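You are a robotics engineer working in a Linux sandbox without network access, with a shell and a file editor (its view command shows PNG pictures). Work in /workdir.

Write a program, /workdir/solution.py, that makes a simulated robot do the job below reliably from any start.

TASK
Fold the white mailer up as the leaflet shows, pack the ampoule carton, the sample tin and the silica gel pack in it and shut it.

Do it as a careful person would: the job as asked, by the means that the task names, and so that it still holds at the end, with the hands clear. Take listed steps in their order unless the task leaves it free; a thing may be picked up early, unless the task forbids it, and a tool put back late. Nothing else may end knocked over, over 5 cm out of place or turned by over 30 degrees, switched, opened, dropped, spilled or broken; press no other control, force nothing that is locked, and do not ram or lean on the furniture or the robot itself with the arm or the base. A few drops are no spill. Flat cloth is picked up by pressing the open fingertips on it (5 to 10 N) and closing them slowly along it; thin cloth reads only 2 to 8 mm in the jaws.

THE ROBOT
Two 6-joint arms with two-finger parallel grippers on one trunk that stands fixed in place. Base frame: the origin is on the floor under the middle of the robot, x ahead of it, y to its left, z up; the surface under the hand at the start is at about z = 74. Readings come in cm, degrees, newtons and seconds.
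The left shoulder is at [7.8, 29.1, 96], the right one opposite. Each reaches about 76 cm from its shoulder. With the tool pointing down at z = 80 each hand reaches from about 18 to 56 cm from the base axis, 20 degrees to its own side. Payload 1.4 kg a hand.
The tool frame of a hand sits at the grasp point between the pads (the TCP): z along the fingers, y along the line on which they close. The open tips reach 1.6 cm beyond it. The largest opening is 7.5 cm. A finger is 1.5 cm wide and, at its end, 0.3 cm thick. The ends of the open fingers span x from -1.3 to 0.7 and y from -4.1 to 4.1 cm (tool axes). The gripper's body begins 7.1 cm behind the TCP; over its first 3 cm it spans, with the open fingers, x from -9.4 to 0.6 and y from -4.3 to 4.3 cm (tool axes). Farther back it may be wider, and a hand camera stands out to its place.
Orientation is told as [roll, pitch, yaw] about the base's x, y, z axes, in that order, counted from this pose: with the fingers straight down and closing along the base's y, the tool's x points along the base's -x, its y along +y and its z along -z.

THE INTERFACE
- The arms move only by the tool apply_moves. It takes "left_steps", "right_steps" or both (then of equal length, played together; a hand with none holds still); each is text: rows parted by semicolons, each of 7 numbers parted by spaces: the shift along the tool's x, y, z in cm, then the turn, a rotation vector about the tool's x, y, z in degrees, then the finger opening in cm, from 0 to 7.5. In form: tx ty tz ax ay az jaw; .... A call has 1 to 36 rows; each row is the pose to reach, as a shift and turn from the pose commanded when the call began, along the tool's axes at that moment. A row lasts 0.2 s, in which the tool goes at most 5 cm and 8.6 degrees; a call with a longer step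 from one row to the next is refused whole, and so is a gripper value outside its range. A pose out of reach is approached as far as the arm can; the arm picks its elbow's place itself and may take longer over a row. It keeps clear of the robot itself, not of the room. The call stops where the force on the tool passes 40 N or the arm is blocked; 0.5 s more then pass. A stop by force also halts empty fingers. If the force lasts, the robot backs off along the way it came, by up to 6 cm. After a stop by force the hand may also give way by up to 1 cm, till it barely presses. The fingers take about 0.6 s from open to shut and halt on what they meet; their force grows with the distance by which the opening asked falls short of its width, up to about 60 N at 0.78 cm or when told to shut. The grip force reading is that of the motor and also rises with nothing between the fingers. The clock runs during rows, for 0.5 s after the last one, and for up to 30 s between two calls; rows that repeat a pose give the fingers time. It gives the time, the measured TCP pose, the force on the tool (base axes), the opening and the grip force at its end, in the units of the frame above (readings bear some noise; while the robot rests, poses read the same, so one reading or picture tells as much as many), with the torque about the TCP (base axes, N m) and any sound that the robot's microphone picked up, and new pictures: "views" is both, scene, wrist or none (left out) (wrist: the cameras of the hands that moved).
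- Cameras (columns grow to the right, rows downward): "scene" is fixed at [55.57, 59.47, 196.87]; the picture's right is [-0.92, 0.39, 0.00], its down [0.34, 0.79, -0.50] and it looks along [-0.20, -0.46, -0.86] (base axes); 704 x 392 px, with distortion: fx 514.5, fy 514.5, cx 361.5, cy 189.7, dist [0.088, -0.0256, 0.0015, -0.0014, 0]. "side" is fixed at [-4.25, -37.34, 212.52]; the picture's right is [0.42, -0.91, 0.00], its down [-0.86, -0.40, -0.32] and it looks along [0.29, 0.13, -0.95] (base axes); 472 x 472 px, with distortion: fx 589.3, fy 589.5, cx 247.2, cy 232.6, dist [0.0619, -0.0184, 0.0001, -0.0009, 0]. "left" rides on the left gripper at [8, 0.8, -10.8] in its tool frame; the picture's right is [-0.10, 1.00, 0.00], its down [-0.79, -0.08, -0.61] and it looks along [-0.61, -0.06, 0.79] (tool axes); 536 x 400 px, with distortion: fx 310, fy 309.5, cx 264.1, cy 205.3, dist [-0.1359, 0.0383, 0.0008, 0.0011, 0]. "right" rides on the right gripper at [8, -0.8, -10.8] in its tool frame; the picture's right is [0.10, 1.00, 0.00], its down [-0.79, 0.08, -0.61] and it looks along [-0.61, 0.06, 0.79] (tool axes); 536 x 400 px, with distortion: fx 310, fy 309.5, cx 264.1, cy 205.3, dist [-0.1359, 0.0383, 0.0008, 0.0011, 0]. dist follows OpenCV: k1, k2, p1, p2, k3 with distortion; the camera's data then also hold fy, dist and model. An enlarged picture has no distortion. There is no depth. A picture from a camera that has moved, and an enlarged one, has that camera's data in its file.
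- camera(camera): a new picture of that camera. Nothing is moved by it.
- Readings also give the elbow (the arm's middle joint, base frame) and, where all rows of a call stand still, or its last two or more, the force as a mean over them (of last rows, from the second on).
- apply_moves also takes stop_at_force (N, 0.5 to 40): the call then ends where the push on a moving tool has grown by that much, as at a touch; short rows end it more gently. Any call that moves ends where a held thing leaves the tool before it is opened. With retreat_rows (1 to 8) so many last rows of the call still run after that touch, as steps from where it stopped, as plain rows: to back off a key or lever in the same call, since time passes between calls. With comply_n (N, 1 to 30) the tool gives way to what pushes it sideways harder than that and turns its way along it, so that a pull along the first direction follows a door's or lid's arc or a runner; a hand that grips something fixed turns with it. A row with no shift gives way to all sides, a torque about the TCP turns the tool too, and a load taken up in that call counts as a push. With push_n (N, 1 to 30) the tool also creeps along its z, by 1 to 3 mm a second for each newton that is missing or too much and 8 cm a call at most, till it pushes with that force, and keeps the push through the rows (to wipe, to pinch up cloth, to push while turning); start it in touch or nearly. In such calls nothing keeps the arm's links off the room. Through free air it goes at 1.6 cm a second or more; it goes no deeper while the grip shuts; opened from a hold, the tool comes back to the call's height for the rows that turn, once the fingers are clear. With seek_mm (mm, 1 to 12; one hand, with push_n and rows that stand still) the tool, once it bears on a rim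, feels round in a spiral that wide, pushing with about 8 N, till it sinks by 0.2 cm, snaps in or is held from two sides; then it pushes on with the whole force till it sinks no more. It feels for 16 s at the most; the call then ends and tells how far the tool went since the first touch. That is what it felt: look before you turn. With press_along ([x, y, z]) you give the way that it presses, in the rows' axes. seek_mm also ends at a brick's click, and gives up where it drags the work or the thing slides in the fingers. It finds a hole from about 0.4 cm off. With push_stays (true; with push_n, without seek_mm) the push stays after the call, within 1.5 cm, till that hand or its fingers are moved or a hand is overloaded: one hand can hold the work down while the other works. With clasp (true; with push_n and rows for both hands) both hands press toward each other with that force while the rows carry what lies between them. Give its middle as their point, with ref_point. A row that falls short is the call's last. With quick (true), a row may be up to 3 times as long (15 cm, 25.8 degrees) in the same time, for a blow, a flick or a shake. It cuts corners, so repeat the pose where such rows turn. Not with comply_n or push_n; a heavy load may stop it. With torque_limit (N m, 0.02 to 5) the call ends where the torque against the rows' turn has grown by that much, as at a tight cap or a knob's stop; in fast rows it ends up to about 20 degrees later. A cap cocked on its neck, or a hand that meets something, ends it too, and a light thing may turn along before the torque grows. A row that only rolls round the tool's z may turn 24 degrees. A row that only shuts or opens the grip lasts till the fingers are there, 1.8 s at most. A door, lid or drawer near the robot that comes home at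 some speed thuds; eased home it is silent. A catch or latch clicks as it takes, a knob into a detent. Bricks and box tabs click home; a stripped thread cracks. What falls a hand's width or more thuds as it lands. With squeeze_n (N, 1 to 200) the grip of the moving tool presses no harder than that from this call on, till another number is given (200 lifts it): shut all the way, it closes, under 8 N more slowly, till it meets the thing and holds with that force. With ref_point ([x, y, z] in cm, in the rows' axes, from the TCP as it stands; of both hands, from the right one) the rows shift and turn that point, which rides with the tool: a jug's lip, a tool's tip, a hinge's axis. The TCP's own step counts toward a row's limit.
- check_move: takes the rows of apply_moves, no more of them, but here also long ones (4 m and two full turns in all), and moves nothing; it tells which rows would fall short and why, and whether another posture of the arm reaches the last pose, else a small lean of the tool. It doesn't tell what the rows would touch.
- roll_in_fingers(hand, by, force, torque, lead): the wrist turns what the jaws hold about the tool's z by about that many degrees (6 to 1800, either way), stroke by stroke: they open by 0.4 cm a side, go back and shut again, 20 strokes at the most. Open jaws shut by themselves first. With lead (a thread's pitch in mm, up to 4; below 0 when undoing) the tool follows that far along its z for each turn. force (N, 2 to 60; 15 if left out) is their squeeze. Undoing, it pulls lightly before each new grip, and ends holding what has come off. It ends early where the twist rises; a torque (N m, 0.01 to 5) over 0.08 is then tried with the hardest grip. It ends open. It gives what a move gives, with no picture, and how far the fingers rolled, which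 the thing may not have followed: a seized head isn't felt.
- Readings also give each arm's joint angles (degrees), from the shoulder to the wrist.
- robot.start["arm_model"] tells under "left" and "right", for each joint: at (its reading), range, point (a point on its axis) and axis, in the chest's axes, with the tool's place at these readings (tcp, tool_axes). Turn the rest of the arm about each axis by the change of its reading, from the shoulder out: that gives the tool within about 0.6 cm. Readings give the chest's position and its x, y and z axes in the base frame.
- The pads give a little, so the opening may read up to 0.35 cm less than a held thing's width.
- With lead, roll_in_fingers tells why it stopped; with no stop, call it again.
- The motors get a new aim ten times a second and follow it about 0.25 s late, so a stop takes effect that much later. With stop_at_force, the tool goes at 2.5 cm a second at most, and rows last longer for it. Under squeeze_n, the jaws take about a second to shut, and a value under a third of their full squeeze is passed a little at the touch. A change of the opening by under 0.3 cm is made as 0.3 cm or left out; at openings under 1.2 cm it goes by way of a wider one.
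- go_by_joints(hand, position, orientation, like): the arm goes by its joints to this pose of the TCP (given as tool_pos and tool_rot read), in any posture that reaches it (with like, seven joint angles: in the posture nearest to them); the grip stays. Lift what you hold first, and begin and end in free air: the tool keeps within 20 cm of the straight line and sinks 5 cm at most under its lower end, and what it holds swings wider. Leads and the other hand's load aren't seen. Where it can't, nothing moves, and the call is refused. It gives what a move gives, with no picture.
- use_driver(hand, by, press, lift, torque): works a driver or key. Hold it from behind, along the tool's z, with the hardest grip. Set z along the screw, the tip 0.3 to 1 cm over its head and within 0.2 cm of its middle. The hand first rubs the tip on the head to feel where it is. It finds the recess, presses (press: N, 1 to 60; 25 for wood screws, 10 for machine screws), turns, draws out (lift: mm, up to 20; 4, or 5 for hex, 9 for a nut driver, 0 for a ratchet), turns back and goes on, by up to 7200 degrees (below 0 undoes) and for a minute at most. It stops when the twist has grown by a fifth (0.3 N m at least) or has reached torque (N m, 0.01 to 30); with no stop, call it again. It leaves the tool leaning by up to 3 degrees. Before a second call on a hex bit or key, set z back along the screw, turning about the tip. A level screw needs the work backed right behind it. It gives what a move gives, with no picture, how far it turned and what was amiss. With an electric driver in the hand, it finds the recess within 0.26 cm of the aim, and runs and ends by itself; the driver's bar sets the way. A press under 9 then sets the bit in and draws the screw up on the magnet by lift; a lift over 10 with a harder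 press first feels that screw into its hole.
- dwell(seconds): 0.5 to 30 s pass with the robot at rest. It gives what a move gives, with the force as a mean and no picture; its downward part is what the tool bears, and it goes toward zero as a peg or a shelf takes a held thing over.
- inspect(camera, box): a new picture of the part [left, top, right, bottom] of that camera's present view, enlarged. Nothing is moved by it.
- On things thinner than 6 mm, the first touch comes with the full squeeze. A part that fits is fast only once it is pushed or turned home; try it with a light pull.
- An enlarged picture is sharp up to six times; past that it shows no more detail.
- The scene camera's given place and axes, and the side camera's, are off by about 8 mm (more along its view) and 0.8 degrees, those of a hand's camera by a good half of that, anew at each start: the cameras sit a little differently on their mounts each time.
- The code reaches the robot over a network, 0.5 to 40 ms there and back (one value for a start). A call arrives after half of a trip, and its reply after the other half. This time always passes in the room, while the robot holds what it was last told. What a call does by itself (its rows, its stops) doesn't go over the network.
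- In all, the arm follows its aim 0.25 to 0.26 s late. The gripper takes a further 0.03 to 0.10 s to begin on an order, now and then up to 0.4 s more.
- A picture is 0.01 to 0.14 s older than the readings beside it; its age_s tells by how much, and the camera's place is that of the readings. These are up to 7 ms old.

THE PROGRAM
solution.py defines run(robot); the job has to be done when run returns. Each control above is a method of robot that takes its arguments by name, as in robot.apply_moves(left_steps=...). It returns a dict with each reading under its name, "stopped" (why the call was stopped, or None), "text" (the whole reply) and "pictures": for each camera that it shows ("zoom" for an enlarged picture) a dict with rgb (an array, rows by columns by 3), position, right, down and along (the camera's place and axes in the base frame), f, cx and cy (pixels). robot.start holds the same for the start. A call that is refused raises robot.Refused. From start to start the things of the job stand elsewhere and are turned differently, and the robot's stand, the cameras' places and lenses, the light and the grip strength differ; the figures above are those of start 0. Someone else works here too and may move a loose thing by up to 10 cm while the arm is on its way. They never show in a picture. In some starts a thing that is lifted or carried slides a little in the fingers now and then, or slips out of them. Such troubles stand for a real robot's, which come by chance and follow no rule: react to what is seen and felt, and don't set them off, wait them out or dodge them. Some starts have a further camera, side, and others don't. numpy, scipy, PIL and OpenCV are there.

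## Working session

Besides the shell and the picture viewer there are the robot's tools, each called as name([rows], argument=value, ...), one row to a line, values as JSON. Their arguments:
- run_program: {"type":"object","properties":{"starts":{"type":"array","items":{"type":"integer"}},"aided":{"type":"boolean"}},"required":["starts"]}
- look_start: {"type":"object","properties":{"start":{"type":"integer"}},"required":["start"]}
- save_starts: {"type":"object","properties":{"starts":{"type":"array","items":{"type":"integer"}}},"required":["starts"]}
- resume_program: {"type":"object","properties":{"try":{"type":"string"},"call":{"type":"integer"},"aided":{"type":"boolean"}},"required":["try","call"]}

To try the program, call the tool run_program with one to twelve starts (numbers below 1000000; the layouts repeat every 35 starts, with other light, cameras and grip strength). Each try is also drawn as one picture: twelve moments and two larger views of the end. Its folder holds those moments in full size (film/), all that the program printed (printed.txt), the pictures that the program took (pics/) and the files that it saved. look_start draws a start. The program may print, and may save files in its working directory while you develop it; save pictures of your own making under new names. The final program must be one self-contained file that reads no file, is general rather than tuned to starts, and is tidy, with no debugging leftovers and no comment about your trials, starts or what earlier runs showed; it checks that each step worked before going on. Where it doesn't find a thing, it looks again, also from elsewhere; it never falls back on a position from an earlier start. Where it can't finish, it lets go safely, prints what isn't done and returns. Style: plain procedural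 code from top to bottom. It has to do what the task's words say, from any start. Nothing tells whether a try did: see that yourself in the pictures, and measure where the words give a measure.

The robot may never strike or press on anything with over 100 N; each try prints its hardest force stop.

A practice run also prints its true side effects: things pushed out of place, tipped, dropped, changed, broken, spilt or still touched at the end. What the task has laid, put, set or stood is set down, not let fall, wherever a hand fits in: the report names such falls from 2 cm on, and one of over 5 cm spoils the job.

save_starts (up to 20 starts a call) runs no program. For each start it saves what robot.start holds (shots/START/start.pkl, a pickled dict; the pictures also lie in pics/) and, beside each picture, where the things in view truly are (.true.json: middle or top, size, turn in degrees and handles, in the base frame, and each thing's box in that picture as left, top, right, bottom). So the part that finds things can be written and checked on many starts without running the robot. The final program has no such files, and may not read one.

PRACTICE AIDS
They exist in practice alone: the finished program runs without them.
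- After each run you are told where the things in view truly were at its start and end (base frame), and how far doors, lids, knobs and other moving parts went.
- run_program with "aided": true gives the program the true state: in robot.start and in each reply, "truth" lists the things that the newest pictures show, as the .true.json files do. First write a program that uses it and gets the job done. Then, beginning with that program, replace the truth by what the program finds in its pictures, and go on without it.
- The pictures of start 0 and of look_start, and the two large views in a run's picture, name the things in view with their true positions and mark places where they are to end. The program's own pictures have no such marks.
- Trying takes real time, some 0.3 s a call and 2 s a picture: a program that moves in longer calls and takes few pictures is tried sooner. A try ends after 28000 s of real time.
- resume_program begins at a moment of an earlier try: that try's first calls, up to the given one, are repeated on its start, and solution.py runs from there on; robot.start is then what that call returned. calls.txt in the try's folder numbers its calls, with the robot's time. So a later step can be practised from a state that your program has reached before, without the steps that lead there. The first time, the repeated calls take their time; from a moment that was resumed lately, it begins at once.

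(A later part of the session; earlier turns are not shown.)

```bash
cd /workdir; cat src/arm.py src/vision.py src/calib.py
```

```text
# ---------------------------------------------------------------- the arms
JOINTS = [0, 1, 3, 4, 5, 6]
DOWN = np.diag([-1.0, 1.0, -1.0])
TIP = np.array([-0.12, 0.0, 1.6])
STIFFNESS = np.array([260, 330, 320, 22, 17, 10.0])  # of the joints, N m per radian
# What is unknown about an arm: joint zeros, sag, base shift, base tilt, camera shift, camera tilt.
ERROR_MEAN = np.r_[np.zeros(6), 0, 0.03, 0.04, 0.55, 0.15, 0, np.zeros(12)]
ERROR_SPREAD = np.r_[0.4, 0.4, 0.4, 2.5, 2.5, 2.5, 0.001, 0.05, 0.08, 0.15, 0.2, 0.001,
                     1.2, 1.2, 0.8, 0.3, 0.4, 0.1, 0.45, 0.45, 0.45, 0.45, 0.45, 0.45]


def from_rpy(rpy):
    return turn(Z, rpy[2]) @ turn(Y, rpy[1]) @ turn(X, rpy[0]) @ DOWN


def to_rpy(rot):
    return Rotation.from_matrix(rot @ DOWN).as_euler("xyz", degrees=True)


def set_up(robot):
    start = robot.start
    chest, axes = np.array(start["chest position"]), np.array(start["chest axes"]).T
    S.update(robot=robot, reply=start, arm={}, error={}, aim={}, jaw={}, meant={}, clicks=0, locked={},
             angles=dict.fromkeys(PANELS, 0.0))
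    for hand in HANDS:
        m = start["arm_model"][hand]
        S["arm"][hand] = dict(
            at=np.array(m["at"])[JOINTS], limits=np.array(m["range"])[JOINTS],
            points=np.array(m["point"])[JOINTS] @ axes.T + chest, axes=unit(np.array(m["axis"])[JOINTS] @ axes.T),
            tcp=axes @ m["tcp"] + chest, rot=Rotation.from_matrix(axes @ np.array(m["tool_axes"]).T).as_matrix())
        S["error"][hand] = ERROR_MEAN.copy()
        S["aim"][hand] = read_pose(hand)
        S["jaw"][hand] = start[hand + "_width"]


def read_pose(hand):
    return np.array(S["reply"][hand + "_tool_pos"]), from_rpy(S["reply"][hand + "_tool_rot"])


def read_joints(hand):
    return np.array(S["reply"][hand + "_joint angles"])[JOINTS]


def chain(hand, q):
    """The TCP's place and axes, and each joint's place and axis, as the motors would read them."""
    arm = S["arm"][hand]
    rot, shift, points, axes = np.eye(3), np.zeros(3), [], []
    for point, axis, angle in zip(arm["points"], arm["axes"], q - arm["at"]):
        points.append(rot @ point + shift)
        axes.append(rot @ axis)
        rot = rot @ turn(axis, angle)
        shift = points[-1] - rot @ point
    return rot @ arm["tcp"] + shift, rot @ arm["rot"], np.array(points), np.array(axes)


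def weight_torques(hand, q):
    p, rot, points, axes = chain(hand, q)
    middles = [(points[1] + points[2]) / 2, (points[2] + points[3]) / 2, points[4], p + rot @ (-4.4, 0, -10)]
    torques = np.zeros(6)
    for middle, mass, last in zip(middles, (1.3, 1.0, 0.7, 0.8), (2, 3, 4, 6)):
        torques[:last] += (axes[:last] * cross(middle - points[:last], -0.098 * mass * Z)).sum(1)
    return torques


def true_chain(hand, q, error=None, torques=None):
    """Like chain, but where the arm truly is."""
    error = S["error"][hand] if error is None else error
    torques = weight_torques(hand, q) if torques is None else torques
    p, rot, points, axes = chain(hand, q + error[:6] + error[6:12] * torques)
    foot, tilt = S["arm"][hand]["points"][0], from_vector(error[15:18])
    shift = foot + error[12:15] - tilt @ foot
    return tilt @ p + shift, tilt @ rot, points @ tilt.T + shift, axes @ tilt.T


def solve(hand, tip, rot, q, rounds=30):
    """The joint readings that truly bring the fingertips to a pose, and by how much they miss it.

    Near the end of the reach the attitude gives way before the place does."""
    low, high = (S["arm"][hand]["limits"] + (2, -2)).T
    low[2] = 12
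    for weight in (20, 4):
        for _ in range(rounds):
            p, now, points, axes = true_chain(hand, q)
            p = p + now @ TIP
            miss = np.r_[tip - p, np.radians(weight * to_vector(rot @ now.T))]
            if np.linalg.norm(miss) < 0.01:
                return q, 0.0
            jac = np.vstack([cross(axes, p - points).T, weight * axes.T])
            for _ in range(2):
                step = np.degrees(np.linalg.solve(jac.T @ jac + (0.5 + miss @ miss) * np.eye(6), jac.T @ miss))
                jac[:, ((q <= low) & (step < 0)) | ((q >= high) & (step > 0))] = 0
            q = np.clip(q + step * min(1, 25 / max(np.abs(step).max(), 1e-9)), low, high)
    return q, np.linalg.norm(miss)


def tip_pose(hand):
    """Where the middle between the fingertips truly is, and the tool's axes."""
    q = read_joints(hand)
    p, rot = true_chain(hand, q)[:2]
    p = p + read_pose(hand)[0] - chain(hand, q)[0]
    return p + rot @ TIP, rot


def aimed_pose(hand):
    """The true pose that the arm was last told to take, and the joint readings that go with it."""
    p, rot = S["aim"][hand]
    q = read_joints(hand)
    for _ in range(4):
        now, now_rot, points, axes = chain(hand, q)
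        jac = np.vstack([cross(axes, now - points).T, 20 * axes.T])
        miss = np.r_[p - now, np.radians(20 * to_vector(rot @ now_rot.T))]
        q = q + np.degrees(np.linalg.solve(jac.T @ jac + 0.5 * np.eye(6), jac.T @ miss))
    p, rot = true_chain(hand, q)[:2]
    return p + rot @ TIP, rot, q


def bridge(start, end):
    """Rows that lead from one (TCP place, axes) to another (TCP place, axes, opening) in allowed steps."""
    twist = to_vector(end[1] @ start[1].T)
    count = int(max(np.linalg.norm(end[0] - start[0]) / 1.0, np.linalg.norm(twist) / 4)) + 1
    return [(start[0] + t * (end[0] - start[0]), from_vector(t * twist) @ start[1], end[2])
            for t in np.arange(1, count + 1) / count]


def padded(rows):
    count = max(map(len, rows.values()))
    return {hand: poses + poses[-1:] * (count - len(poses)) for hand, poses in rows.items()}


def send(rows, **options):
    """Play rows of (TCP place, axes, opening) as the motors read them, for one hand or both.

    Card that slides out of the jaws ends a call; the remaining rows are then played on.
    Gives False if the touch that was asked for by stop_at_force came."""
    for hand in rows:
        S["meant"].pop(hand, None)
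    while len(next(iter(rows.values()))):
        steps = {}
        for hand, poses in rows.items():
            p0, rot0 = S["aim"][hand]
            steps[hand + "_steps"] = ";".join(
                " ".join("%.3f" % v for v in (*(rot0.T @ (p - p0)), *to_vector(rot0.T @ rot), np.clip(jaw, 0, 7.5)))
                for p, rot, jaw in poses[:36])
        reply = S["reply"] = S["robot"].apply_moves(**steps, **options)
        S["clicks"] += sum(line.count("click") for line in reply["text"].split("\n") if "heard" in line)
        for hand, poses in rows.items():
            S["aim"][hand], S["jaw"][hand] = poses[:36][-1][:2], poses[:36][-1][2]
        if reply["stopped"] and "left the tool" in reply["stopped"]:
            row = int(re.search(r"row (\d+)", reply["stopped"]).group(1))
            rest = {hand: rows[hand][min(row, len(rows[hand]) - 1):] if hand in rows else [(*S["aim"][hand], S["jaw"][hand])]
                    for hand in HANDS}
            S["aim"] = {hand: read_pose(hand) for hand in HANDS}
            lead = padded({hand: bridge(S["aim"][hand], rest[hand][0]) for hand in HANDS})
            rows = padded({hand: lead[hand] + rest[hand][1:] for hand in HANDS})
        elif reply["stopped"]:
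            S["aim"], S["meant"] = {hand: read_pose(hand) for hand in HANDS}, {}
            if "stop_at_force" in options:
                return False
            raise Trouble(reply["stopped"])
        else:
            for hand in rows:
                if hand + " hand out of reach" in reply["text"]:
                    take_up_aim(hand)
                    raise Trouble("the %s hand fell short of its pose" % hand)
            rows = {hand: poses[36:] for hand, poses in rows.items()}
    return True


def take_up_aim(hand):
    """Make the robot aim at the pose that the hand has, after a call that left its aim unknown."""
    p, rot = S["aim"][hand] = read_pose(hand)
    S["meant"].pop(hand, None)
    try:
        S["reply"] = S["robot"].go_by_joints(hand=hand, position=p.tolist(), orientation=to_rpy(rot).tolist())
    except S["robot"].Refused:
        pass


def move(paths, step=2.5, **options):
    """Take the fingertips through true poses (tip, axes, opening[, push in N]), at most step cm in a row.

    paths holds one list of poses for each hand that moves; the lists are played together.
    A push is made by aiming the soft joints beyond the pose."""
    paths = {hand: [(np.asarray(pose[0], float), *pose[1:], np.zeros(3))[:4] for pose in path] for hand, path in paths.items()}
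    last = {hand: meant_pose(hand) for hand in paths}
    joints = {hand: aimed_pose(hand)[2] for hand in paths}
    rows = {hand: [] for hand in paths}
    for i in range(max(map(len, paths.values()))):
        goals = {hand: path[min(i, len(path) - 1)] for hand, path in paths.items()}
        turns = {hand: to_vector(goals[hand][1] @ last[hand][1].T) for hand in paths}
        count = max(max(np.linalg.norm(goals[hand][0] - last[hand][0]) / step,
                        np.linalg.norm(goals[hand][3] - last[hand][3]) / 5,
                        np.linalg.norm(turns[hand]) / min(7.0, 3 + 2.5 * step), 1) for hand in paths)
        count = int(np.ceil(count - 1e-6))
        for hand in paths:
            (p0, rot0, jaw0, push0), (p1, _, jaw1, push1) = last[hand], goals[hand]
            for t in np.arange(1, count + 1) / count:
                tip = p0 + t * (p1 - p0)
                q, miss = solve(hand, tip, from_vector(t * turns[hand]) @ rot0, joints[hand])
                if miss > 1.0:
                    raise Trouble("the %s hand cannot reach %s" % (hand, np.round(p1, 1)))
                joints[hand] = q
                points, axes = chain(hand, q)[2:]
                give = np.degrees(cross(axes, (tip - points) / 100) @ (push0 + t * (push1 - push0)) / STIFFNESS)
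                rows[hand].append((*chain(hand, q + give)[:2], jaw0 + t * (jaw1 - jaw0)))
        last = goals
    done = send(rows, **options)
    if done:
        S["meant"].update(last)
    return done


def meant_pose(hand):
    """The last pose of the last path, or else the pose that the arm aims at."""
    return S["meant"].get(hand) or (*aimed_pose(hand)[:2], S["jaw"][hand], np.zeros(3))


def swing(hand, tip, rot, jaw=None, **options):
    """Go through free air by turning all joints evenly."""
    q0 = aimed_pose(hand)[2]
    for roll in (q0[5], 90, -90):
        q1, miss = solve(hand, np.asarray(tip, float), rot, np.r_[q0[:5], roll])
        if miss < 0.05:
            break
    if miss > 1.0:
        raise Trouble("the %s hand cannot reach %s" % (hand, np.round(tip, 1)))
    jaw = S["jaw"][hand] if jaw is None else jaw
    for count in range(2, 200):
        poses = [S["aim"][hand]] + [chain(hand, q0 + t * (q1 - q0))[:2] for t in np.arange(1, count + 1) / count]
        if all(np.linalg.norm(b[0] - a[0]) < 4.5 and np.linalg.norm(to_vector(b[1] @ a[1].T)) < 8
               for a, b in zip(poses, poses[1:])):
            break
    return send({hand: [(p, r, jaw) for p, r in poses[1:]]}, **options)
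# ---------------------------------------------------------------- pictures
def camera_axes(picture):
    return np.column_stack([picture["right"], picture["down"], picture["along"]])


def shot_of(name, picture):
    """A picture together with what is needed to work out later where its camera truly was."""
    shot = dict(name=name, rgb=picture["rgb"], f=np.array([picture["f"], picture.get("fy", picture["f"])]),
                middle=np.array([picture["cx"], picture["cy"]]), dist=np.array(picture.get("dist", np.zeros(5))),
                given=(np.array(picture["position"]), Rotation.from_matrix(camera_axes(picture)).as_matrix()))
    if name in HANDS:
        shot.update(q=read_joints(name), jaw=S["reply"][name + "_width"])
        p, rot, points, axes = chain(name, shot["q"])
        load = force(name) * (np.linalg.norm(force(name)) > 7)
        shot.update(load=np.linalg.norm(load), torques=weight_torques(name, shot["q"]) + cross(axes, (p - points) / 100) @ load)
        shot["mount"] = (rot.T @ (shot["given"][0] - p), rot.T @ shot["given"][1])
    shot["pose"] = camera_pose(shot)
    return shot


def camera_pose(shot, error=None):
    name = shot["name"]
    if name in HANDS:
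        error = S["error"][name] if error is None else error
        p, rot = true_chain(name, shot["q"], error, shot["torques"])[:2]
        return p + rot @ (shot["mount"][0] + error[18:21]), rot @ from_vector(error[21:24]) @ shot["mount"][1]
    error = S["error"].get(name, np.zeros(6)) if error is None else error
    return shot["given"][0] + error[:3], from_vector(error[3:]) @ shot["given"][1]


def look(name, box=None):
    if box is None:
        return shot_of(name, S["robot"].camera(camera=name)["pictures"][name])
    return shot_of(name, S["robot"].inspect(camera=name, box=[int(v) for v in box])["pictures"]["zoom"])


def project(shot, points, pose=None):
    """Pixels of points, and whether they are in the picture."""
    p, rot = shot["pose"] if pose is None else pose
    local = (points - p) @ rot
    xy = local[..., :2] / np.maximum(local[..., 2:], 1e-3)
    x, y = xy[..., 0], xy[..., 1]
    r = np.minimum(x * x + y * y, 3.0)
    k1, k2, p1, p2, k3 = shot["dist"]
    gain = 1 + r * (k1 + r * (k2 + r * k3))
    pixels = np.stack([x * gain + 2 * p1 * x * y + p2 * (r + 2 * x * x),
                       y * gain + 2 * p2 * x * y + p1 * (r + 2 * y * y)], -1) * shot["f"] + shot["middle"]
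    height, width = shot["rgb"].shape[:2]
    inside = ((r < 2.0) & (local[..., 2] > 1) & (pixels[..., 0] > 2) & (pixels[..., 0] < width - 3)
              & (pixels[..., 1] > 2) & (pixels[..., 1] < height - 3))
    return pixels, inside


def nudged(pose, change):
    return pose[0] + change[:3], from_vector(change[3:6]) @ pose[1]


def sample(image, pixels):
    return map_coordinates(image, [pixels[..., 1], pixels[..., 0]], order=1, mode="nearest")


def fingertips_in(shot):
    """Pixels of the two open fingertips in a hand's own picture, or None where they don't stand out."""
    grey = cv2.GaussianBlur(shot["rgb"].max(2).astype(np.float32), (0, 0), 0.7)
    found = []
    for side in (-1, 1):
        corner = np.array([0.52, side * (shot["jaw"] / 2 + 0.17), 1.6])
        u, v = project(shot, corner, shot["mount"])[0].astype(int)
        patch = cv2.resize(grey[v - 35:v + 50, u - 40:u + 40], None, fx=4, fy=4, interpolation=cv2.INTER_LINEAR)
        dark, light = np.percentile(patch, 4), np.percentile(patch, 55)
        _, labels, stats, _ = cv2.connectedComponentsWithStats((patch < (dark + light) / 2).astype(np.uint8))
        low = np.bincount(labels[-1], minlength=2)[1:]
        if light < 1.8 * dark + 15 or low.max() == 0:
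            return None
        rows, columns = np.nonzero(labels == 1 + low.argmax())
        top = rows.min()
        if top < 4 or (rows == top + 24).sum() > 70:
            return None
        found.append([u - 40 + (columns[rows <= top + 10].mean() - 1.5) / 4, v - 35 + (top - 1.0) / 4])
    return np.array(found)
# ---------------------------------------------------------------- the flat blank as a calibration target
def on_blank(x, y):
    return any(cv2.pointPolygonTest(np.array(panel[3], np.float32), (float(x), float(y)), False) >= 0
               for panel in PANELS.values())


def make_outline():
    """Points on the flat blank's rim and slots, with the direction that leads off the card."""
    points, outward = [], []
    for panel in PANELS.values():
        corners = np.array(panel[3])
        for a, b in zip(corners, np.roll(corners, -1, 0)):
            count = max(1, int(np.linalg.norm(b - a) / 0.5))
            normal = unit([b[1] - a[1], a[0] - b[0]])
            for p in a + np.outer((np.arange(count) + 0.5) / count, b - a):
                by_tab = abs(p[0]) > 22.8 and 1.9 < abs(p[1]) < 4.4
                for n in (normal, -normal):
                    if not (by_tab or on_blank(*(p + 0.1 * n)) or on_blank(*(p + 0.8 * n))):
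                        points.append([*p, CARD])
                        outward.append([*n, 0])
    for sx in (1, -1):
        for sy in (1, -1):
            for y in (2.3, 2.8, 3.4, 4.0):
                points += [[8.75 * sx + 0.24 * e, sy * y, CARD] for e in (1, -1)]
                outward += [[-e, 0, 0] for e in (1, -1)]
            points += [[8.75 * sx, sy * y, CARD] for y in (1.9, 4.4)]
            outward += [[0, sy * e, 0] for e in (1, -1)]
    return np.array(points), np.array(outward, float)


OUTLINE, OUTWARD = make_outline()


def box_frame(place=None):
    """Origin and axes of the mailer that lies at place = (x, y, heading)."""
    x, y, heading = S["box"] if place is None else place
    return np.array([x, y, TABLE]), turn(Z, heading)


def sight_blank(shot, radii):
    """Fit the camera's pose to the flat blank's outline. Adds the pose in the blank's frame to the shot."""
    image = cv2.GaussianBlur(shot["rgb"].astype(np.float32), (0, 0), 0.7)
    origin, axes = box_frame()
    start = (axes.T @ (shot["pose"][0] - origin), axes.T @ shot["pose"][1])
    bright = np.percentile(image[..., 0], 80)
    change = np.zeros(6)
    for radius in radii:
        pose = nudged(start, change)
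        pixels, inside = project(shot, OUTLINE, pose)
        along = unit(project(shot, OUTLINE + 0.01 * cross(OUTWARD, Z), pose)[0] - pixels + 1e-9)
        normal = project(shot, OUTLINE + 0.01 * OUTWARD, pose)[0] - pixels + 1e-9
        normal = unit(normal - along * (normal * along).sum(1, keepdims=True) + 1e-12)
        offsets = np.arange(-radius - 2, radius + 2.1, 0.5)
        lines = pixels[:, None] + offsets[None, :, None] * normal[:, None]
        blue, red = sample(image[..., 2], lines), sample(image[..., 0], lines)
        drop = (blue[:, 2:-6] - blue[:, 6:-2]) * (red[:, 8:] > 0.45 * bright) * (blue[:, :-8] > 0.68 * red[:, :-8])
        offsets = offsets[4:-4]
        best = np.clip((drop * (1 - 0.5 * (offsets / radius) ** 2)).argmax(1), 1, len(offsets) - 2)
        a, b, c = (drop[np.arange(len(best)), best + k] for k in (-1, 0, 1))
        found = offsets[best] + 0.5 * np.clip(0.5 * (a - c) / np.minimum(a - 2 * b + c, -1e-6), -1, 1)
        use = inside & (b > 0.08 * bright)
        if use.sum() < 40:
            return False
        jac = np.column_stack([((project(shot, OUTLINE, nudged(start, change + 1e-3 * e))[0] - pixels) * normal).sum(1)
                               for e in np.eye(6)])[use] / 1e-3
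        prior = np.diag(1 / np.array([1, 1, 1, 3.5, 3.5, 3.5]) ** 2) * (radius / 6) ** 2 * (9 if radius > 10 else 1)
        step = np.zeros(6)
        for _ in range(6):
            weight = 1 / (1 + ((found[use] - jac @ step) / (radius / 6)) ** 2)
            step = np.linalg.solve(jac.T @ (jac * weight[:, None]) + prior, jac.T @ (weight * found[use]) - prior @ change)
        change = change + step
    good = np.abs(found[use] - jac @ step) < 1
    if good.sum() < 50 or good.mean() < 0.7:
        return False
    spread = np.linalg.inv(jac[good].T @ jac[good] / 1.5 ** 2 + 1e-6 * np.eye(6))
    spread += np.diag(np.array([0.05, 0.05, 0.04, 0.1, 0.1, 0.1]) ** 2)
    shot.update(sighted=nudged(start, change), weight=np.linalg.cholesky(np.linalg.inv(spread)).T, lay=len(S["lays"]) - 1)
    return True


def calibrate():
    """Find the arms' and cameras' errors and the places where the blank lay from all sightings of it."""
    shots = S["sightings"]
    names = [*HANDS, "scene"]
    mean = np.r_[ERROR_MEAN, ERROR_MEAN, np.zeros(6)]
    spread = np.r_[ERROR_SPREAD, ERROR_SPREAD, 0.8, 0.8, 1.0, 0.7, 0.7, 0.7]
    parts = dict(zip(names, (slice(0, 24), slice(24, 48), slice(48, 54))))

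    def shot_misfit(shot, values):
        error = values[parts[shot["name"]]]
        origin, axes = box_frame(values[54 + 3 * shot["lay"]:57 + 3 * shot["lay"]])
        p, rot = camera_pose(shot, error)
        off = np.r_[axes.T @ (p - origin) - shot["sighted"][0], to_vector(axes.T @ rot @ shot["sighted"][1].T)]
        misfit = shot["weight"] @ off
        if shot.get("tips") is not None:
            mount = (shot["mount"][0] + error[18:21], from_vector(error[21:24]) @ shot["mount"][1])
            corners = np.array([[0.52, side * (shot["jaw"] / 2 + 0.17), 1.6] for side in (-1, 1)])
            misfit = np.r_[misfit, (project(shot, corners, mount)[0] - shot["tips"]).ravel() / 1.5]
        return misfit

    values = np.r_[S["error"]["left"], S["error"]["right"], S["error"].get("scene", np.zeros(6)), np.ravel(S["lays"])]
    prior = np.diag(np.r_[1 / spread ** 2, np.full(len(values) - 54, 1e-4)])
    centre = np.r_[mean, values[54:]]
    for count in range(6):
        normal, gradient = prior.copy(), prior @ (values - centre)
        for shot in shots:
            misfit = shot_misfit(shot, values)
            used = [*range(54)[parts[shot["name"]]], *range(54 + 3 * shot["lay"], 57 + 3 * shot["lay"])]
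            jac = np.zeros((len(misfit), len(values)))
            for i in used:
                jac[:, i] = (shot_misfit(shot, values + 1e-4 * (np.arange(len(values)) == i)) - misfit) / 1e-4
            shot["misfit"] = np.sqrt(np.mean(misfit ** 2))
            weight = 1 / (1 + (shot["misfit"] / 2.5) ** 2) if count > 1 else 1
            normal += weight * jac.T @ jac
            gradient += weight * jac.T @ misfit
        values = values - np.linalg.solve(normal, gradient)
    S["error"] = {name: values[parts[name]] for name in names}
    S["lays"] = list(values[54:].reshape(-1, 3))
    S["box"] = S["lays"][-1].copy()
```

```bash
cd /workdir; cat src/touch.py src/survey.py
```

```text
# ---------------------------------------------------------------- touching the mailer
def W(x, y, z):
    """A point of the mailer's frame in the base frame."""
    origin, axes = box_frame()
    return origin + axes @ np.array([x, y, z], float)


def V(x, y, z):
    """A direction of the mailer's frame in the base frame."""
    return box_frame()[1] @ np.array([x, y, z], float)


def B(p):
    """A point of the base frame in the mailer's frame."""
    origin, axes = box_frame()
    return (p - origin) @ axes


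def att(heading, lean=0, bank=0, side=1):
    """Tool axes relative to the mailer; side = -1 gives the mirror image.

    The hand's broad side points along heading, it leans away from that side and banks to the right of it."""
    if side < 0:
        heading, bank = 180 - heading, -bank
    return turn(Z, S["box"][2] + heading) @ turn(X, bank) @ turn(Y, -lean) @ DOWN


def keyed(knots, attitudes, side=1):
    """An attitude that changes smoothly with an angle."""
    return lambda t: att(*[np.interp(t, knots, column) for column in zip(*attitudes)], side)


def normal(name, angles):
    return box_frame()[1] @ panel_frames(angles)[name][0][:, 2]


def tip_corners(rot, jaw):
    return np.array([[x, s * (jaw / 2 + y), 0] for x in (-0.67, 0.67) for s in (1, -1) for y in (0, 0.3)]) @ rot.T


def contact(name, angles, x, y, rot, jaw=0, face=-1, finger=0):
    """Where the hand must be for a fingertip to touch this point of a panel's outer (-1) or inner (1) face."""
    n = normal(name, angles) * face
    corners, off = tip_corners(rot, jaw), 0
    if finger:
        off = -rot[:, 1] * finger * jaw / 2
        corners = corners[(corners @ rot[:, 1]) * finger > 0] + off
    return W(*on_panel(name, angles, x, y, face * CARD / 2)) + off - n * (corners @ n).min()


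def against(name, angles, x, y, rot, jaw=0, face=-1):
    """Like contact, but the panel's edge may also rest on the side of a finger."""
    back = np.arange(0, 6.8, 0.15)[:, None]
    wide = 0.67 - np.linspace(0, 1, 6) * (1.35 + 0.9 * back)
    thick = jaw / 2 + np.interp(back, [0, 2.5, 6.7], [0.3, 0.8, 2.7]) + 0 * wide
    skin = np.vstack([np.c_[wide.ravel(), s * thick.ravel(), -(back + 0 * wide).ravel()] for s in (1, -1)])
    axes = box_frame()[1] @ panel_frames(angles)[name][0]
    local = skin @ rot.T @ axes + [x, y, 0]
    outline = np.array(PANELS[name][3], np.float32)
    over = np.array([cv2.pointPolygonTest(outline, (float(a), float(b)), False) >= 0 for a, b in local[:, :2]])
    return W(*on_panel(name, angles, x, y, face * CARD / 2)) - face * axes[:, 2] * (face * local[over, 2]).min()


def force(hand):
    return np.array(S["reply"][hand + "_contact_force"])


def hand_on(side):
    return HANDS[side > 0]


def named(panel, side):
    return panel + (" R" if side > 0 else " L")


def shift(hand, *ways, step=2.5):
    """Move a hand by these offsets from its last pose, keeping its attitude."""
    p, rot, jaw, _ = meant_pose(hand)
    move({hand: [(p + way, rot, jaw) for way in ways]}, step=step)


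def set_jaw(hand, jaw):
    p, rot, _, _ = meant_pose(hand)
    move({hand: [(p, rot, jaw)] * 2})
    return S["reply"][hand + "_width"]


def press(hand, newtons):
    """Press down where the hand is, without pushing sideways."""
    p, rot, jaw, push = meant_pose(hand)
    for wanted in (0.65 * newtons, newtons):
        push = push - (wanted * Z - force(hand)) * (0.6, 0.6, 1)
        move({hand: [(p, rot, jaw, push)]}, step=0.3)


def hold(hand, x, y, rot, newtons=20, jaw=0, above=5):
    """Come down on the card and pin it to the table."""
    def spot(height):
        return W(x, y, CARD + height) - Z * tip_corners(rot, jaw)[:, 2].min() * (jaw > 0)

    swing(hand, spot(above + 3), rot, jaw)
    before = S["box"]
    survey()
    if np.abs((S["box"] - before) / (2, 2, 6)).max() > 1:
        raise Trouble("the mailer has been moved")
    move({hand: [(spot(above), rot, jaw), (spot(1.2), rot, jaw)]}, step=2)
    move({hand: [(spot(0.03), rot, jaw), (spot(0.03), rot, jaw, -5 * Z)]}, step=0.3)
    press(hand, newtons)
    survey()


def let_up(hand, height):
    back = -0.8 * meant_pose(hand)[1][:, 2]
    shift(hand, 0 * back, back, back + height * Z, step=1.5)


def unpinch(hand):
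    """Open the jaws and draw the hand back along its fingers."""
    shift(hand, 0 * Z)
    set_jaw(hand, 3)
    shift(hand, -8 * meant_pose(hand)[1][:, 2], step=1.5)


def park(side):
    """Take a hand to its place beside and above the mailer, from where its camera sees it."""
    swing(hand_on(side), W(18 * side, -4, 16), att(165, 26, 0, side), 7.5)


def take_stock(ranges=None):
    """Park both hands, the one nearer to the middle first, and survey the mailer from there."""
    def wrist_out(side):
        p, rot = meant_pose(hand_on(side))[:2]
        return side * B(p + rot @ (-4.4, 0, -18))[0]

    for side in sorted((-1, 1), key=wrist_out):
        park(side)
    survey(ranges)


def back_off():
    """Let go of whatever the hands touch and draw them clear, by any way that is free."""
    for side in sorted((-1, 1), key=lambda side: abs(force(hand_on(side))[2])):
        hand = hand_on(side)
        p, rot = tip_pose(hand)
        low = max(0, TABLE + 14 - p[2])
        back, out = -min(low, 9) * rot[:, 2], -5 * side * Y
        for ways in ([0.3 * back, back, back + (low - back[2]) * Z + out], [low * Z, low * Z + out], [out]):
            try:
                if S["reply"][hand + "_finger_force"] > 5:
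                    set_jaw(hand, min(7.5, S["reply"][hand + "_width"] + 1.5))
                shift(hand, *ways, step=1)
                break
            except Trouble as trouble:
                print("While drawing back:", trouble)
# ---------------------------------------------------------------- finding the mailer's place and creases
NAMES = list(PANELS)
GRID = 20  # cells per cm in the map of the flat blank


def lineage(name):
    return [name] + lineage(PANELS[name][0]) if name else []


def make_map():
    """For each cell of the flat blank the number of its panel, or -1."""
    cells = np.full((64 * GRID, 64 * GRID), -1, np.int16)
    for number, panel in enumerate(PANELS.values()):
        cv2.fillPoly(cells, [np.round(((np.array(panel[3]) + 32) * GRID - 0.5) * 8).astype(np.int32)], number, shift=3)
    return cells


def panel_at(points):
    cell = np.clip((points[..., :2] + 32) * GRID, 0, 64 * GRID - 1).astype(int)
    return PANEL_MAP[cell[..., 1], cell[..., 0]]


def make_rims():
    """Points on the panels' rims: panel number, place on the flat blank, way off the panel, whether it is a cut edge."""
    rims = []
    for number, (name, panel) in enumerate(PANELS.items()):
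        corners = np.array(panel[3])
        for a, b in zip(corners, np.roll(corners, -1, 0)):
            count = max(1, int(np.linalg.norm(b - a) / 0.45))
            out = unit([b[1] - a[1], a[0] - b[0]])
            for p in a + np.outer((np.arange(count) + 0.5) / count, b - a):
                way = out if panel_at(p - 0.15 * out) == number else -out
                other = panel_at(p + 0.15 * way)
                joined = other >= 0 and (NAMES[other] == panel[0] or PANELS[NAMES[other]][0] == name)
                if not (abs(p[0]) > 22.8 and 1.9 < abs(p[1]) < 4.4):
                    rims.append((number, (*p, CARD / 2), (*way, 0), not joined))
    rims += [(0, (8.75 * sx + 0.24 * e, sy * y, CARD / 2), (-e, 0, 0), True)
             for sx in (1, -1) for sy in (1, -1) for y in (2.3, 2.8, 3.4, 4.0) for e in (1, -1)]
    return [np.array(column) for column in zip(*rims)]


PANEL_MAP = make_map()
RIM_PANEL, RIM_POINT, RIM_OUT, RIM_CUT = make_rims()
MOVES = np.array([[crease in lineage(name) for name in NAMES] for crease in NAMES])  # which panels a crease carries


def arm_balls(hand, q, jaw, camera=True):
    """Balls (x, y, z, radius) that together cover an arm."""
    p, rot, points, _ = true_chain(hand, q)
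    tool = lambda *v: p + rot @ v
    wrist = tool(-4.4, 0, -16.6)
    motor = wrist + 7 * unit(points[4] - wrist)
    links = [(points[1], points[2], 6, 6), (points[2], points[3], 7, 5), (points[3], motor, 4.5, 4.5),
             (motor, wrist, 4, 4), (wrist, tool(-4.4, 0, -10), 4, 4.5)]
    for s in (1, -1):
        links += [(tool(0, s * (jaw / 2 + 0.2), 1.2), tool(-2.6, s * (jaw / 2 + 0.8), -5), 0.8, 3.3),
                  (tool(-1.5, 3 * s, -7.5), tool(-7.5, 3 * s, -7.5), 2.3, 2.3)]
    if camera:
        links += [(tool(0, 0, -13), tool(8, 0, -12.3), 1.2, 1.2), (tool(8, 0, -12.3), tool(9, 0, -13), 2.2, 2.2)]
    return np.vstack([np.linspace([*a, ra], [*b, rb], 2 + int(2 * np.linalg.norm(b - a) / min(ra, rb)))
                      for a, b, ra, rb in links])


def prepare(shot, arms):
    """Add to a shot how white each pixel is, from 0 (as brown as the table) to 1 (card), and where the arms hide things."""
    image = cv2.GaussianBlur(shot["rgb"].astype(np.float32), (0, 0), 0.8) + 6
    brown, white = S["tints"][shot["name"]]
    shot["white"] = (np.log(image[..., 2] / image[..., 0]) - brown) / (white - brown)
    hidden = np.zeros(image.shape[:2], np.uint8)
    for hand, (q, jaw) in arms.items():
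        balls = arm_balls(hand, q, jaw, hand != shot["name"])
        local = (balls[:, :3] - shot["pose"][0]) @ shot["pose"][1]
        for pixel, (x, y, z), radius in zip(project(shot, balls[:, :3])[0], local, balls[:, 3]):
            if z > radius and x * x + y * y < 3 * z * z:
                cv2.circle(hidden, np.round(pixel).astype(int).tolist(), int(radius * shot["f"][0] / z), 1, -1)
    shot["hidden"] = hidden
    return shot


def placed_panels(box, angles):
    """The rotations and shifts that take each panel from the flat blank to the base frame."""
    origin, axes = box_frame(box)
    frames = panel_frames(angles)
    return np.array([axes @ frames[n][0] for n in NAMES]), np.array([origin + axes @ frames[n][1] for n in NAMES])


def card_along(eye, points, rots, shifts):
    """For rays from the eye through the points: how far before (below 0) or behind them card is first met."""
    way = points - eye
    start, local = np.einsum("kji,kj->ki", rots, eye - shifts), np.einsum("kji,nj->kni", rots, way)
    t = (CARD / 2 - start[:, 2:]) / (local[..., 2] + 1e-9)
    met = (t > 0) & (panel_at(start[:, None] + t[..., None] * local) == np.arange(len(rots))[:, None])
    return (np.where(met, t, 9).min(0) - 1) * np.linalg.norm(way, axis=1)


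def rims_in(shot, pose, rots, shifts, chosen):
    """The chosen rim points at which white should turn to brown in a picture.

    Gives their numbers, places, pixels, outward directions in the picture and outward pixels per cm of movement."""
    covered = [NAMES.index(name) for name in S["locked"] if "ear" in name]
    number = np.nonzero(chosen & ~np.isin(RIM_PANEL, covered))[0]
    rot, cut = rots[RIM_PANEL[number]], RIM_CUT[number]
    points = np.einsum("nij,nj->ni", rot, RIM_POINT[number]) + shifts[RIM_PANEL[number]]
    out, view = np.einsum("nij,nj->ni", rot, RIM_OUT[number]), unit(pose[0] - points)
    facing = (rot[:, :, 2] * view).sum(1)
    points += rot[:, :, 2] * (np.sign(facing) * CARD / 2)[:, None] + out * np.where(cut, 0, 0.08)[:, None]
    pixels, inside = project(shot, points, pose)
    across = unit(cross(cross(out, rot[:, :, 2]), view) + 1e-9)
    across *= np.sign((across * out).sum(1, keepdims=True))
    keep = inside & (np.abs(facing) > 0.1)
    keep[keep] = shot["hidden"][pixels[keep, 1].astype(int), pixels[keep, 0].astype(int)] == 0
    keep[keep] = card_along(pose[0], points[keep] - 0.15 * across[keep], rots, shifts) > -0.3
    table_behind = points[:, 2] - TABLE < 35 * view[:, 2]
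    keep[keep] = ((cut & ((out * view).sum(1) > 0.3))[keep]
                  | table_behind[keep] & (card_along(pose[0], points[keep] + 0.4 * across[keep], rots, shifts) > 50))
    number, points, pixels, across, along = (v[keep] for v in (number, points, pixels, across, cross(out, rot[:, :, 2])))
    tangent = unit(project(shot, points + 0.01 * along, pose)[0] - pixels + 1e-12)
    moved = (project(shot, points + 0.01 * across, pose)[0] - pixels) / 0.01
    outward = unit(moved - tangent * (moved * tangent).sum(1, keepdims=True) + 1e-12)
    return number, points, pixels, outward, across * (moved * outward).sum(1, keepdims=True)


def edge_profiles(shot, pixels, outward, radius):
    """How clearly white turns to brown, from 0 to 1, at each whole pixel from -radius to radius along the outward way."""
    line = sample(shot["white"], pixels[:, None] + np.arange(-radius - 1.5, radius + 2)[None, :, None] * outward[:, None])
    drop = np.minimum(line[:, :-3], 1.1) - np.maximum(line[:, 3:], -0.1)
    return np.clip(drop - 0.1, 0, None) / (drop.clip(0.1) + 0.25) * np.clip(3 * line[:, :-3] - 0.4, 0, 1)


def search_place(shots, box, angles, chosen, reach):
    """The best place for the mailer within reach cm of box, judged by the chosen rim points."""
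    rots, shifts = placed_panels(box, angles)
    steps = np.linspace(-reach, reach, 17)
    tries = np.stack(np.meshgrid(steps, steps, 4 * steps), -1).reshape(-1, 3)
    score = -((tries / (reach, reach, 4 * reach)) ** 2).sum(1)
    for shot in shots:
        _, points, pixels, outward, gain = (v[::2] for v in rims_in(shot, shot["pose"], rots, shifts, chosen))
        if len(points):
            scale = np.median(np.linalg.norm(gain, axis=1))
            radius, slack = int(2 * reach * scale) + 2, max(1, int(reach / 12 * scale + 0.5))
            profiles = cv2.dilate(edge_profiles(shot, pixels, outward, radius).astype(np.float32), np.ones((1, 2 * slack + 1)))
            profiles[:, [0, -1]] = 0
            spin = np.radians((cross(Z, points - box_frame(box)[0]) * gain).sum(1))
            moved = np.clip(np.c_[gain[:, :2], spin] @ tries.T + radius + 0.5, 0, 2 * radius).astype(int)
            score += np.take_along_axis(profiles, moved, 1).sum(0)
    return box + tries[score.argmax()]


def search_crease(shots, box, angles, name, low, high, unsettled=()):
    """Angles of one crease and how well each fits the pictures."""
    chosen = ~MOVES[[NAMES.index(other) for other in unsettled]].any(0)[RIM_PANEL]
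    tries, scores = np.arange(low, high + 0.1, 2.5), []
    for angle in tries:
        rots, shifts = placed_panels(box, {**angles, name: angle})
        score = 0
        for shot in shots:
            number, _, pixels, outward, gain = rims_in(shot, shot["pose"], rots, shifts, chosen)
            moving = MOVES[NAMES.index(name)][RIM_PANEL[number]]
            apart = pixels[moving, None] - pixels[~moving]
            scale = np.linalg.norm(gain[moving], axis=1, keepdims=True)
            same_edge = ((np.abs((apart * outward[~moving]).sum(2)) < 2.5 + 0.15 * scale)
                         & (np.linalg.norm(apart, axis=2) < 3 + 0.4 * scale) & (outward[moving] @ outward[~moving].T > 0.8))
            fresh = ~moving
            fresh[moving] = ~same_edge.any(1)
            pixels, outward, gain = pixels[fresh], outward[fresh], gain[fresh]
            profiles = edge_profiles(shot, pixels, outward, 6)
            profiles *= np.abs(np.arange(-6, 7)) <= 1 + 0.15 * np.linalg.norm(gain, axis=1, keepdims=True)
            bare = sample(shot["white"], pixels - 5 * outward) < 0.25
            score += (profiles.max(1) - 0.12 - 0.3 * bare).sum() * (1 if shot["name"] in HANDS else 0.5)
        scores.append(score)
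    return tries, np.array(scores)


def refine(shots, box, angles, doubt):
    """Fit the place and all creases closely. doubt tells how far each crease may be from its angle.

    Gives the place, the angles, and how many rim points of each panel were found and were in view."""
    count = 3 + len(NAMES)
    spread = np.r_[1, 1, 4, [doubt.get(name, 1.5) for name in NAMES]]
    for shot in shots:
        spread = np.r_[spread, np.repeat((0.1, 0.4) if shot["name"] in HANDS else (0.04, 0.01), 3) * (1 + shot.get("load", 0) / 8)]
    spread[3], change = 1e-3, np.zeros(len(spread))
    for tolerance in (0.35, 0.25, 0.15, 0.1):
        now = {name: angles.get(name, 0) + change[3 + i] for i, name in enumerate(NAMES)}
        rots, shifts = placed_panels(box + change[:3], now)
        hinges = np.einsum("kij,kj->ki", rots, [(*panel[1], CARD / 2) for panel in PANELS.values()]) + shifts
        axes = np.einsum("kij,kj->ki", rots, [(*panel[2], 0) for panel in PANELS.values()])
        rows, offsets, panels, seen = [], [], [], []
        for i, shot in enumerate(shots):
            own = slice(count + 6 * i, count + 6 * i + 6)
            pose = nudged(shot["pose"], change[own])
            number, points, pixels, outward, gain = rims_in(shot, pose, rots, shifts, RIM_PANEL >= 0)
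            scale = np.linalg.norm(gain, axis=1, keepdims=True)
            profiles = edge_profiles(shot, pixels, outward, 16)
            best = (profiles * np.exp(-0.5 * (np.arange(-15.9, 17) / (1 + 2 * tolerance * scale)) ** 2)).argmax(1)
            around = np.clip(best[:, None] + np.arange(-2, 3), 0, 32)
            mass = np.take_along_axis(profiles, around, 1) ** 2 + 1e-9
            clear = mass[:, 2] > 0.06
            gain, jac = gain / scale, np.zeros((len(points), len(spread)))
            jac[:, :2], jac[:, 2] = gain[:, :2], np.radians((cross(Z, points - box_frame(box)[0]) * gain).sum(1))
            jac[:, 3:count] = (np.radians((cross(axes[:, None], points - hinges[:, None]) * gain).sum(2))
                               * MOVES[:, RIM_PANEL[number]]).T
            jac[:, own] = np.c_[-gain, -np.radians(cross(points - pose[0], gain))]
            rows.append(jac[clear])
            offsets.append((((mass * around).sum(1) / mass.sum(1) - 16) / scale[:, 0])[clear])
            panels.append(RIM_PANEL[number][clear])
            seen.append(RIM_PANEL[number])
        jac, offsets, panels, seen = np.vstack(rows), *map(np.concatenate, (offsets, panels, seen))
        step = np.zeros(len(spread))
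        for _ in range(5):
            weight = 1 / (1 + ((offsets - jac @ step) / tolerance) ** 2) ** 2 / 0.25 ** 2
            normal = jac.T @ (jac * weight[:, None]) + np.diag(1 / spread ** 2)
            step = np.linalg.solve(normal, jac.T @ (weight * offsets) - change / spread ** 2)
        change += step
    found = np.bincount(panels[np.abs(offsets - jac @ step) < 0.15], minlength=len(NAMES))
    return dict(box=box + change[:3], angles={name: angles.get(name, 0) + change[3 + i] for i, name in enumerate(NAMES)},
                found=dict(zip(NAMES, found)), seen=dict(zip(NAMES, np.bincount(seen, minlength=len(NAMES)))),
                spread=np.sqrt(np.diag(np.linalg.inv(normal)))[:3])


def fit_mailer(shots, box, angles, ranges, reach=1.5):
    """Find the mailer near box. ranges holds (low, high) for the creases that may have moved far from their angles."""
    angles = dict(angles)
    steady = ~MOVES[[NAMES.index(name) for name in ranges]].any(0)[RIM_PANEL]
    while reach > 0.5:
        box = search_place(shots, box, angles, steady, reach)
        reach *= 0.35
    order = sorted(ranges, key=NAMES.index)
    for i, name in enumerate(order):
        tries, scores = search_crease(shots, box, angles, name, *ranges[name], order[i + 1:])
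        angles[name] = tries[(scores - np.minimum(np.abs(tries - angles[name]) / 6, 4)).argmax()]
    return refine(shots, box, angles, {name: 0.3 if name in S["locked"] else 5 if abs(angles[name]) > 3 else 1 for name in NAMES})


def zoom_on(points, margin=3.0):
    """An enlarged picture of these points from the scene camera."""
    scene = S["scene"]
    pixels = project(scene, points)[0]
    margin *= scene["f"][0] / np.linalg.norm(points[0] - scene["pose"][0])
    size = np.array(scene["rgb"].shape[1::-1])
    low = np.clip(pixels.min(0) - margin, 0, size - 30)
    return look("scene", [*low, *np.clip(pixels.max(0) + margin, low + 30, size)])


def survey(ranges=None):
    """Bring S["box"] and S["angles"] up to date.

    ranges holds (least, likely, most) for each crease that may have moved far."""
    angles = {**S["angles"], **{name: likely for name, (_, likely, _) in (ranges or {}).items()}, **S["locked"]}
    ranges = {name: (low, high) for name, (low, _, high) in (ranges or {}).items() if name not in S["locked"]}
    arms = {hand: (read_joints(hand), S["reply"][hand + "_width"]) for hand in HANDS}
    shots = [prepare(look(hand), arms) for hand in HANDS]
    for reach in (1.5, 5, 12):
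        rots, shifts = placed_panels(S["box"], angles)
        rim = np.einsum("nij,nj->ni", rots[RIM_PANEL], RIM_POINT) + shifts[RIM_PANEL]
        views = shots + [prepare(zoom_on(rim, reach + 1), arms)]
        fit = fit_mailer(views, S["box"], angles, ranges, reach)
        found, seen = sum(fit["found"].values()), sum(fit["seen"].values())
        if found > max(60, 0.4 * seen) and (fit["spread"] < (0.35, 0.35, 1.8)).all():
            S.update(box=fit["box"], angles=fit["angles"], fit=fit)
            return
    raise Trouble("the mailer is not where it was and cannot be made out")
```

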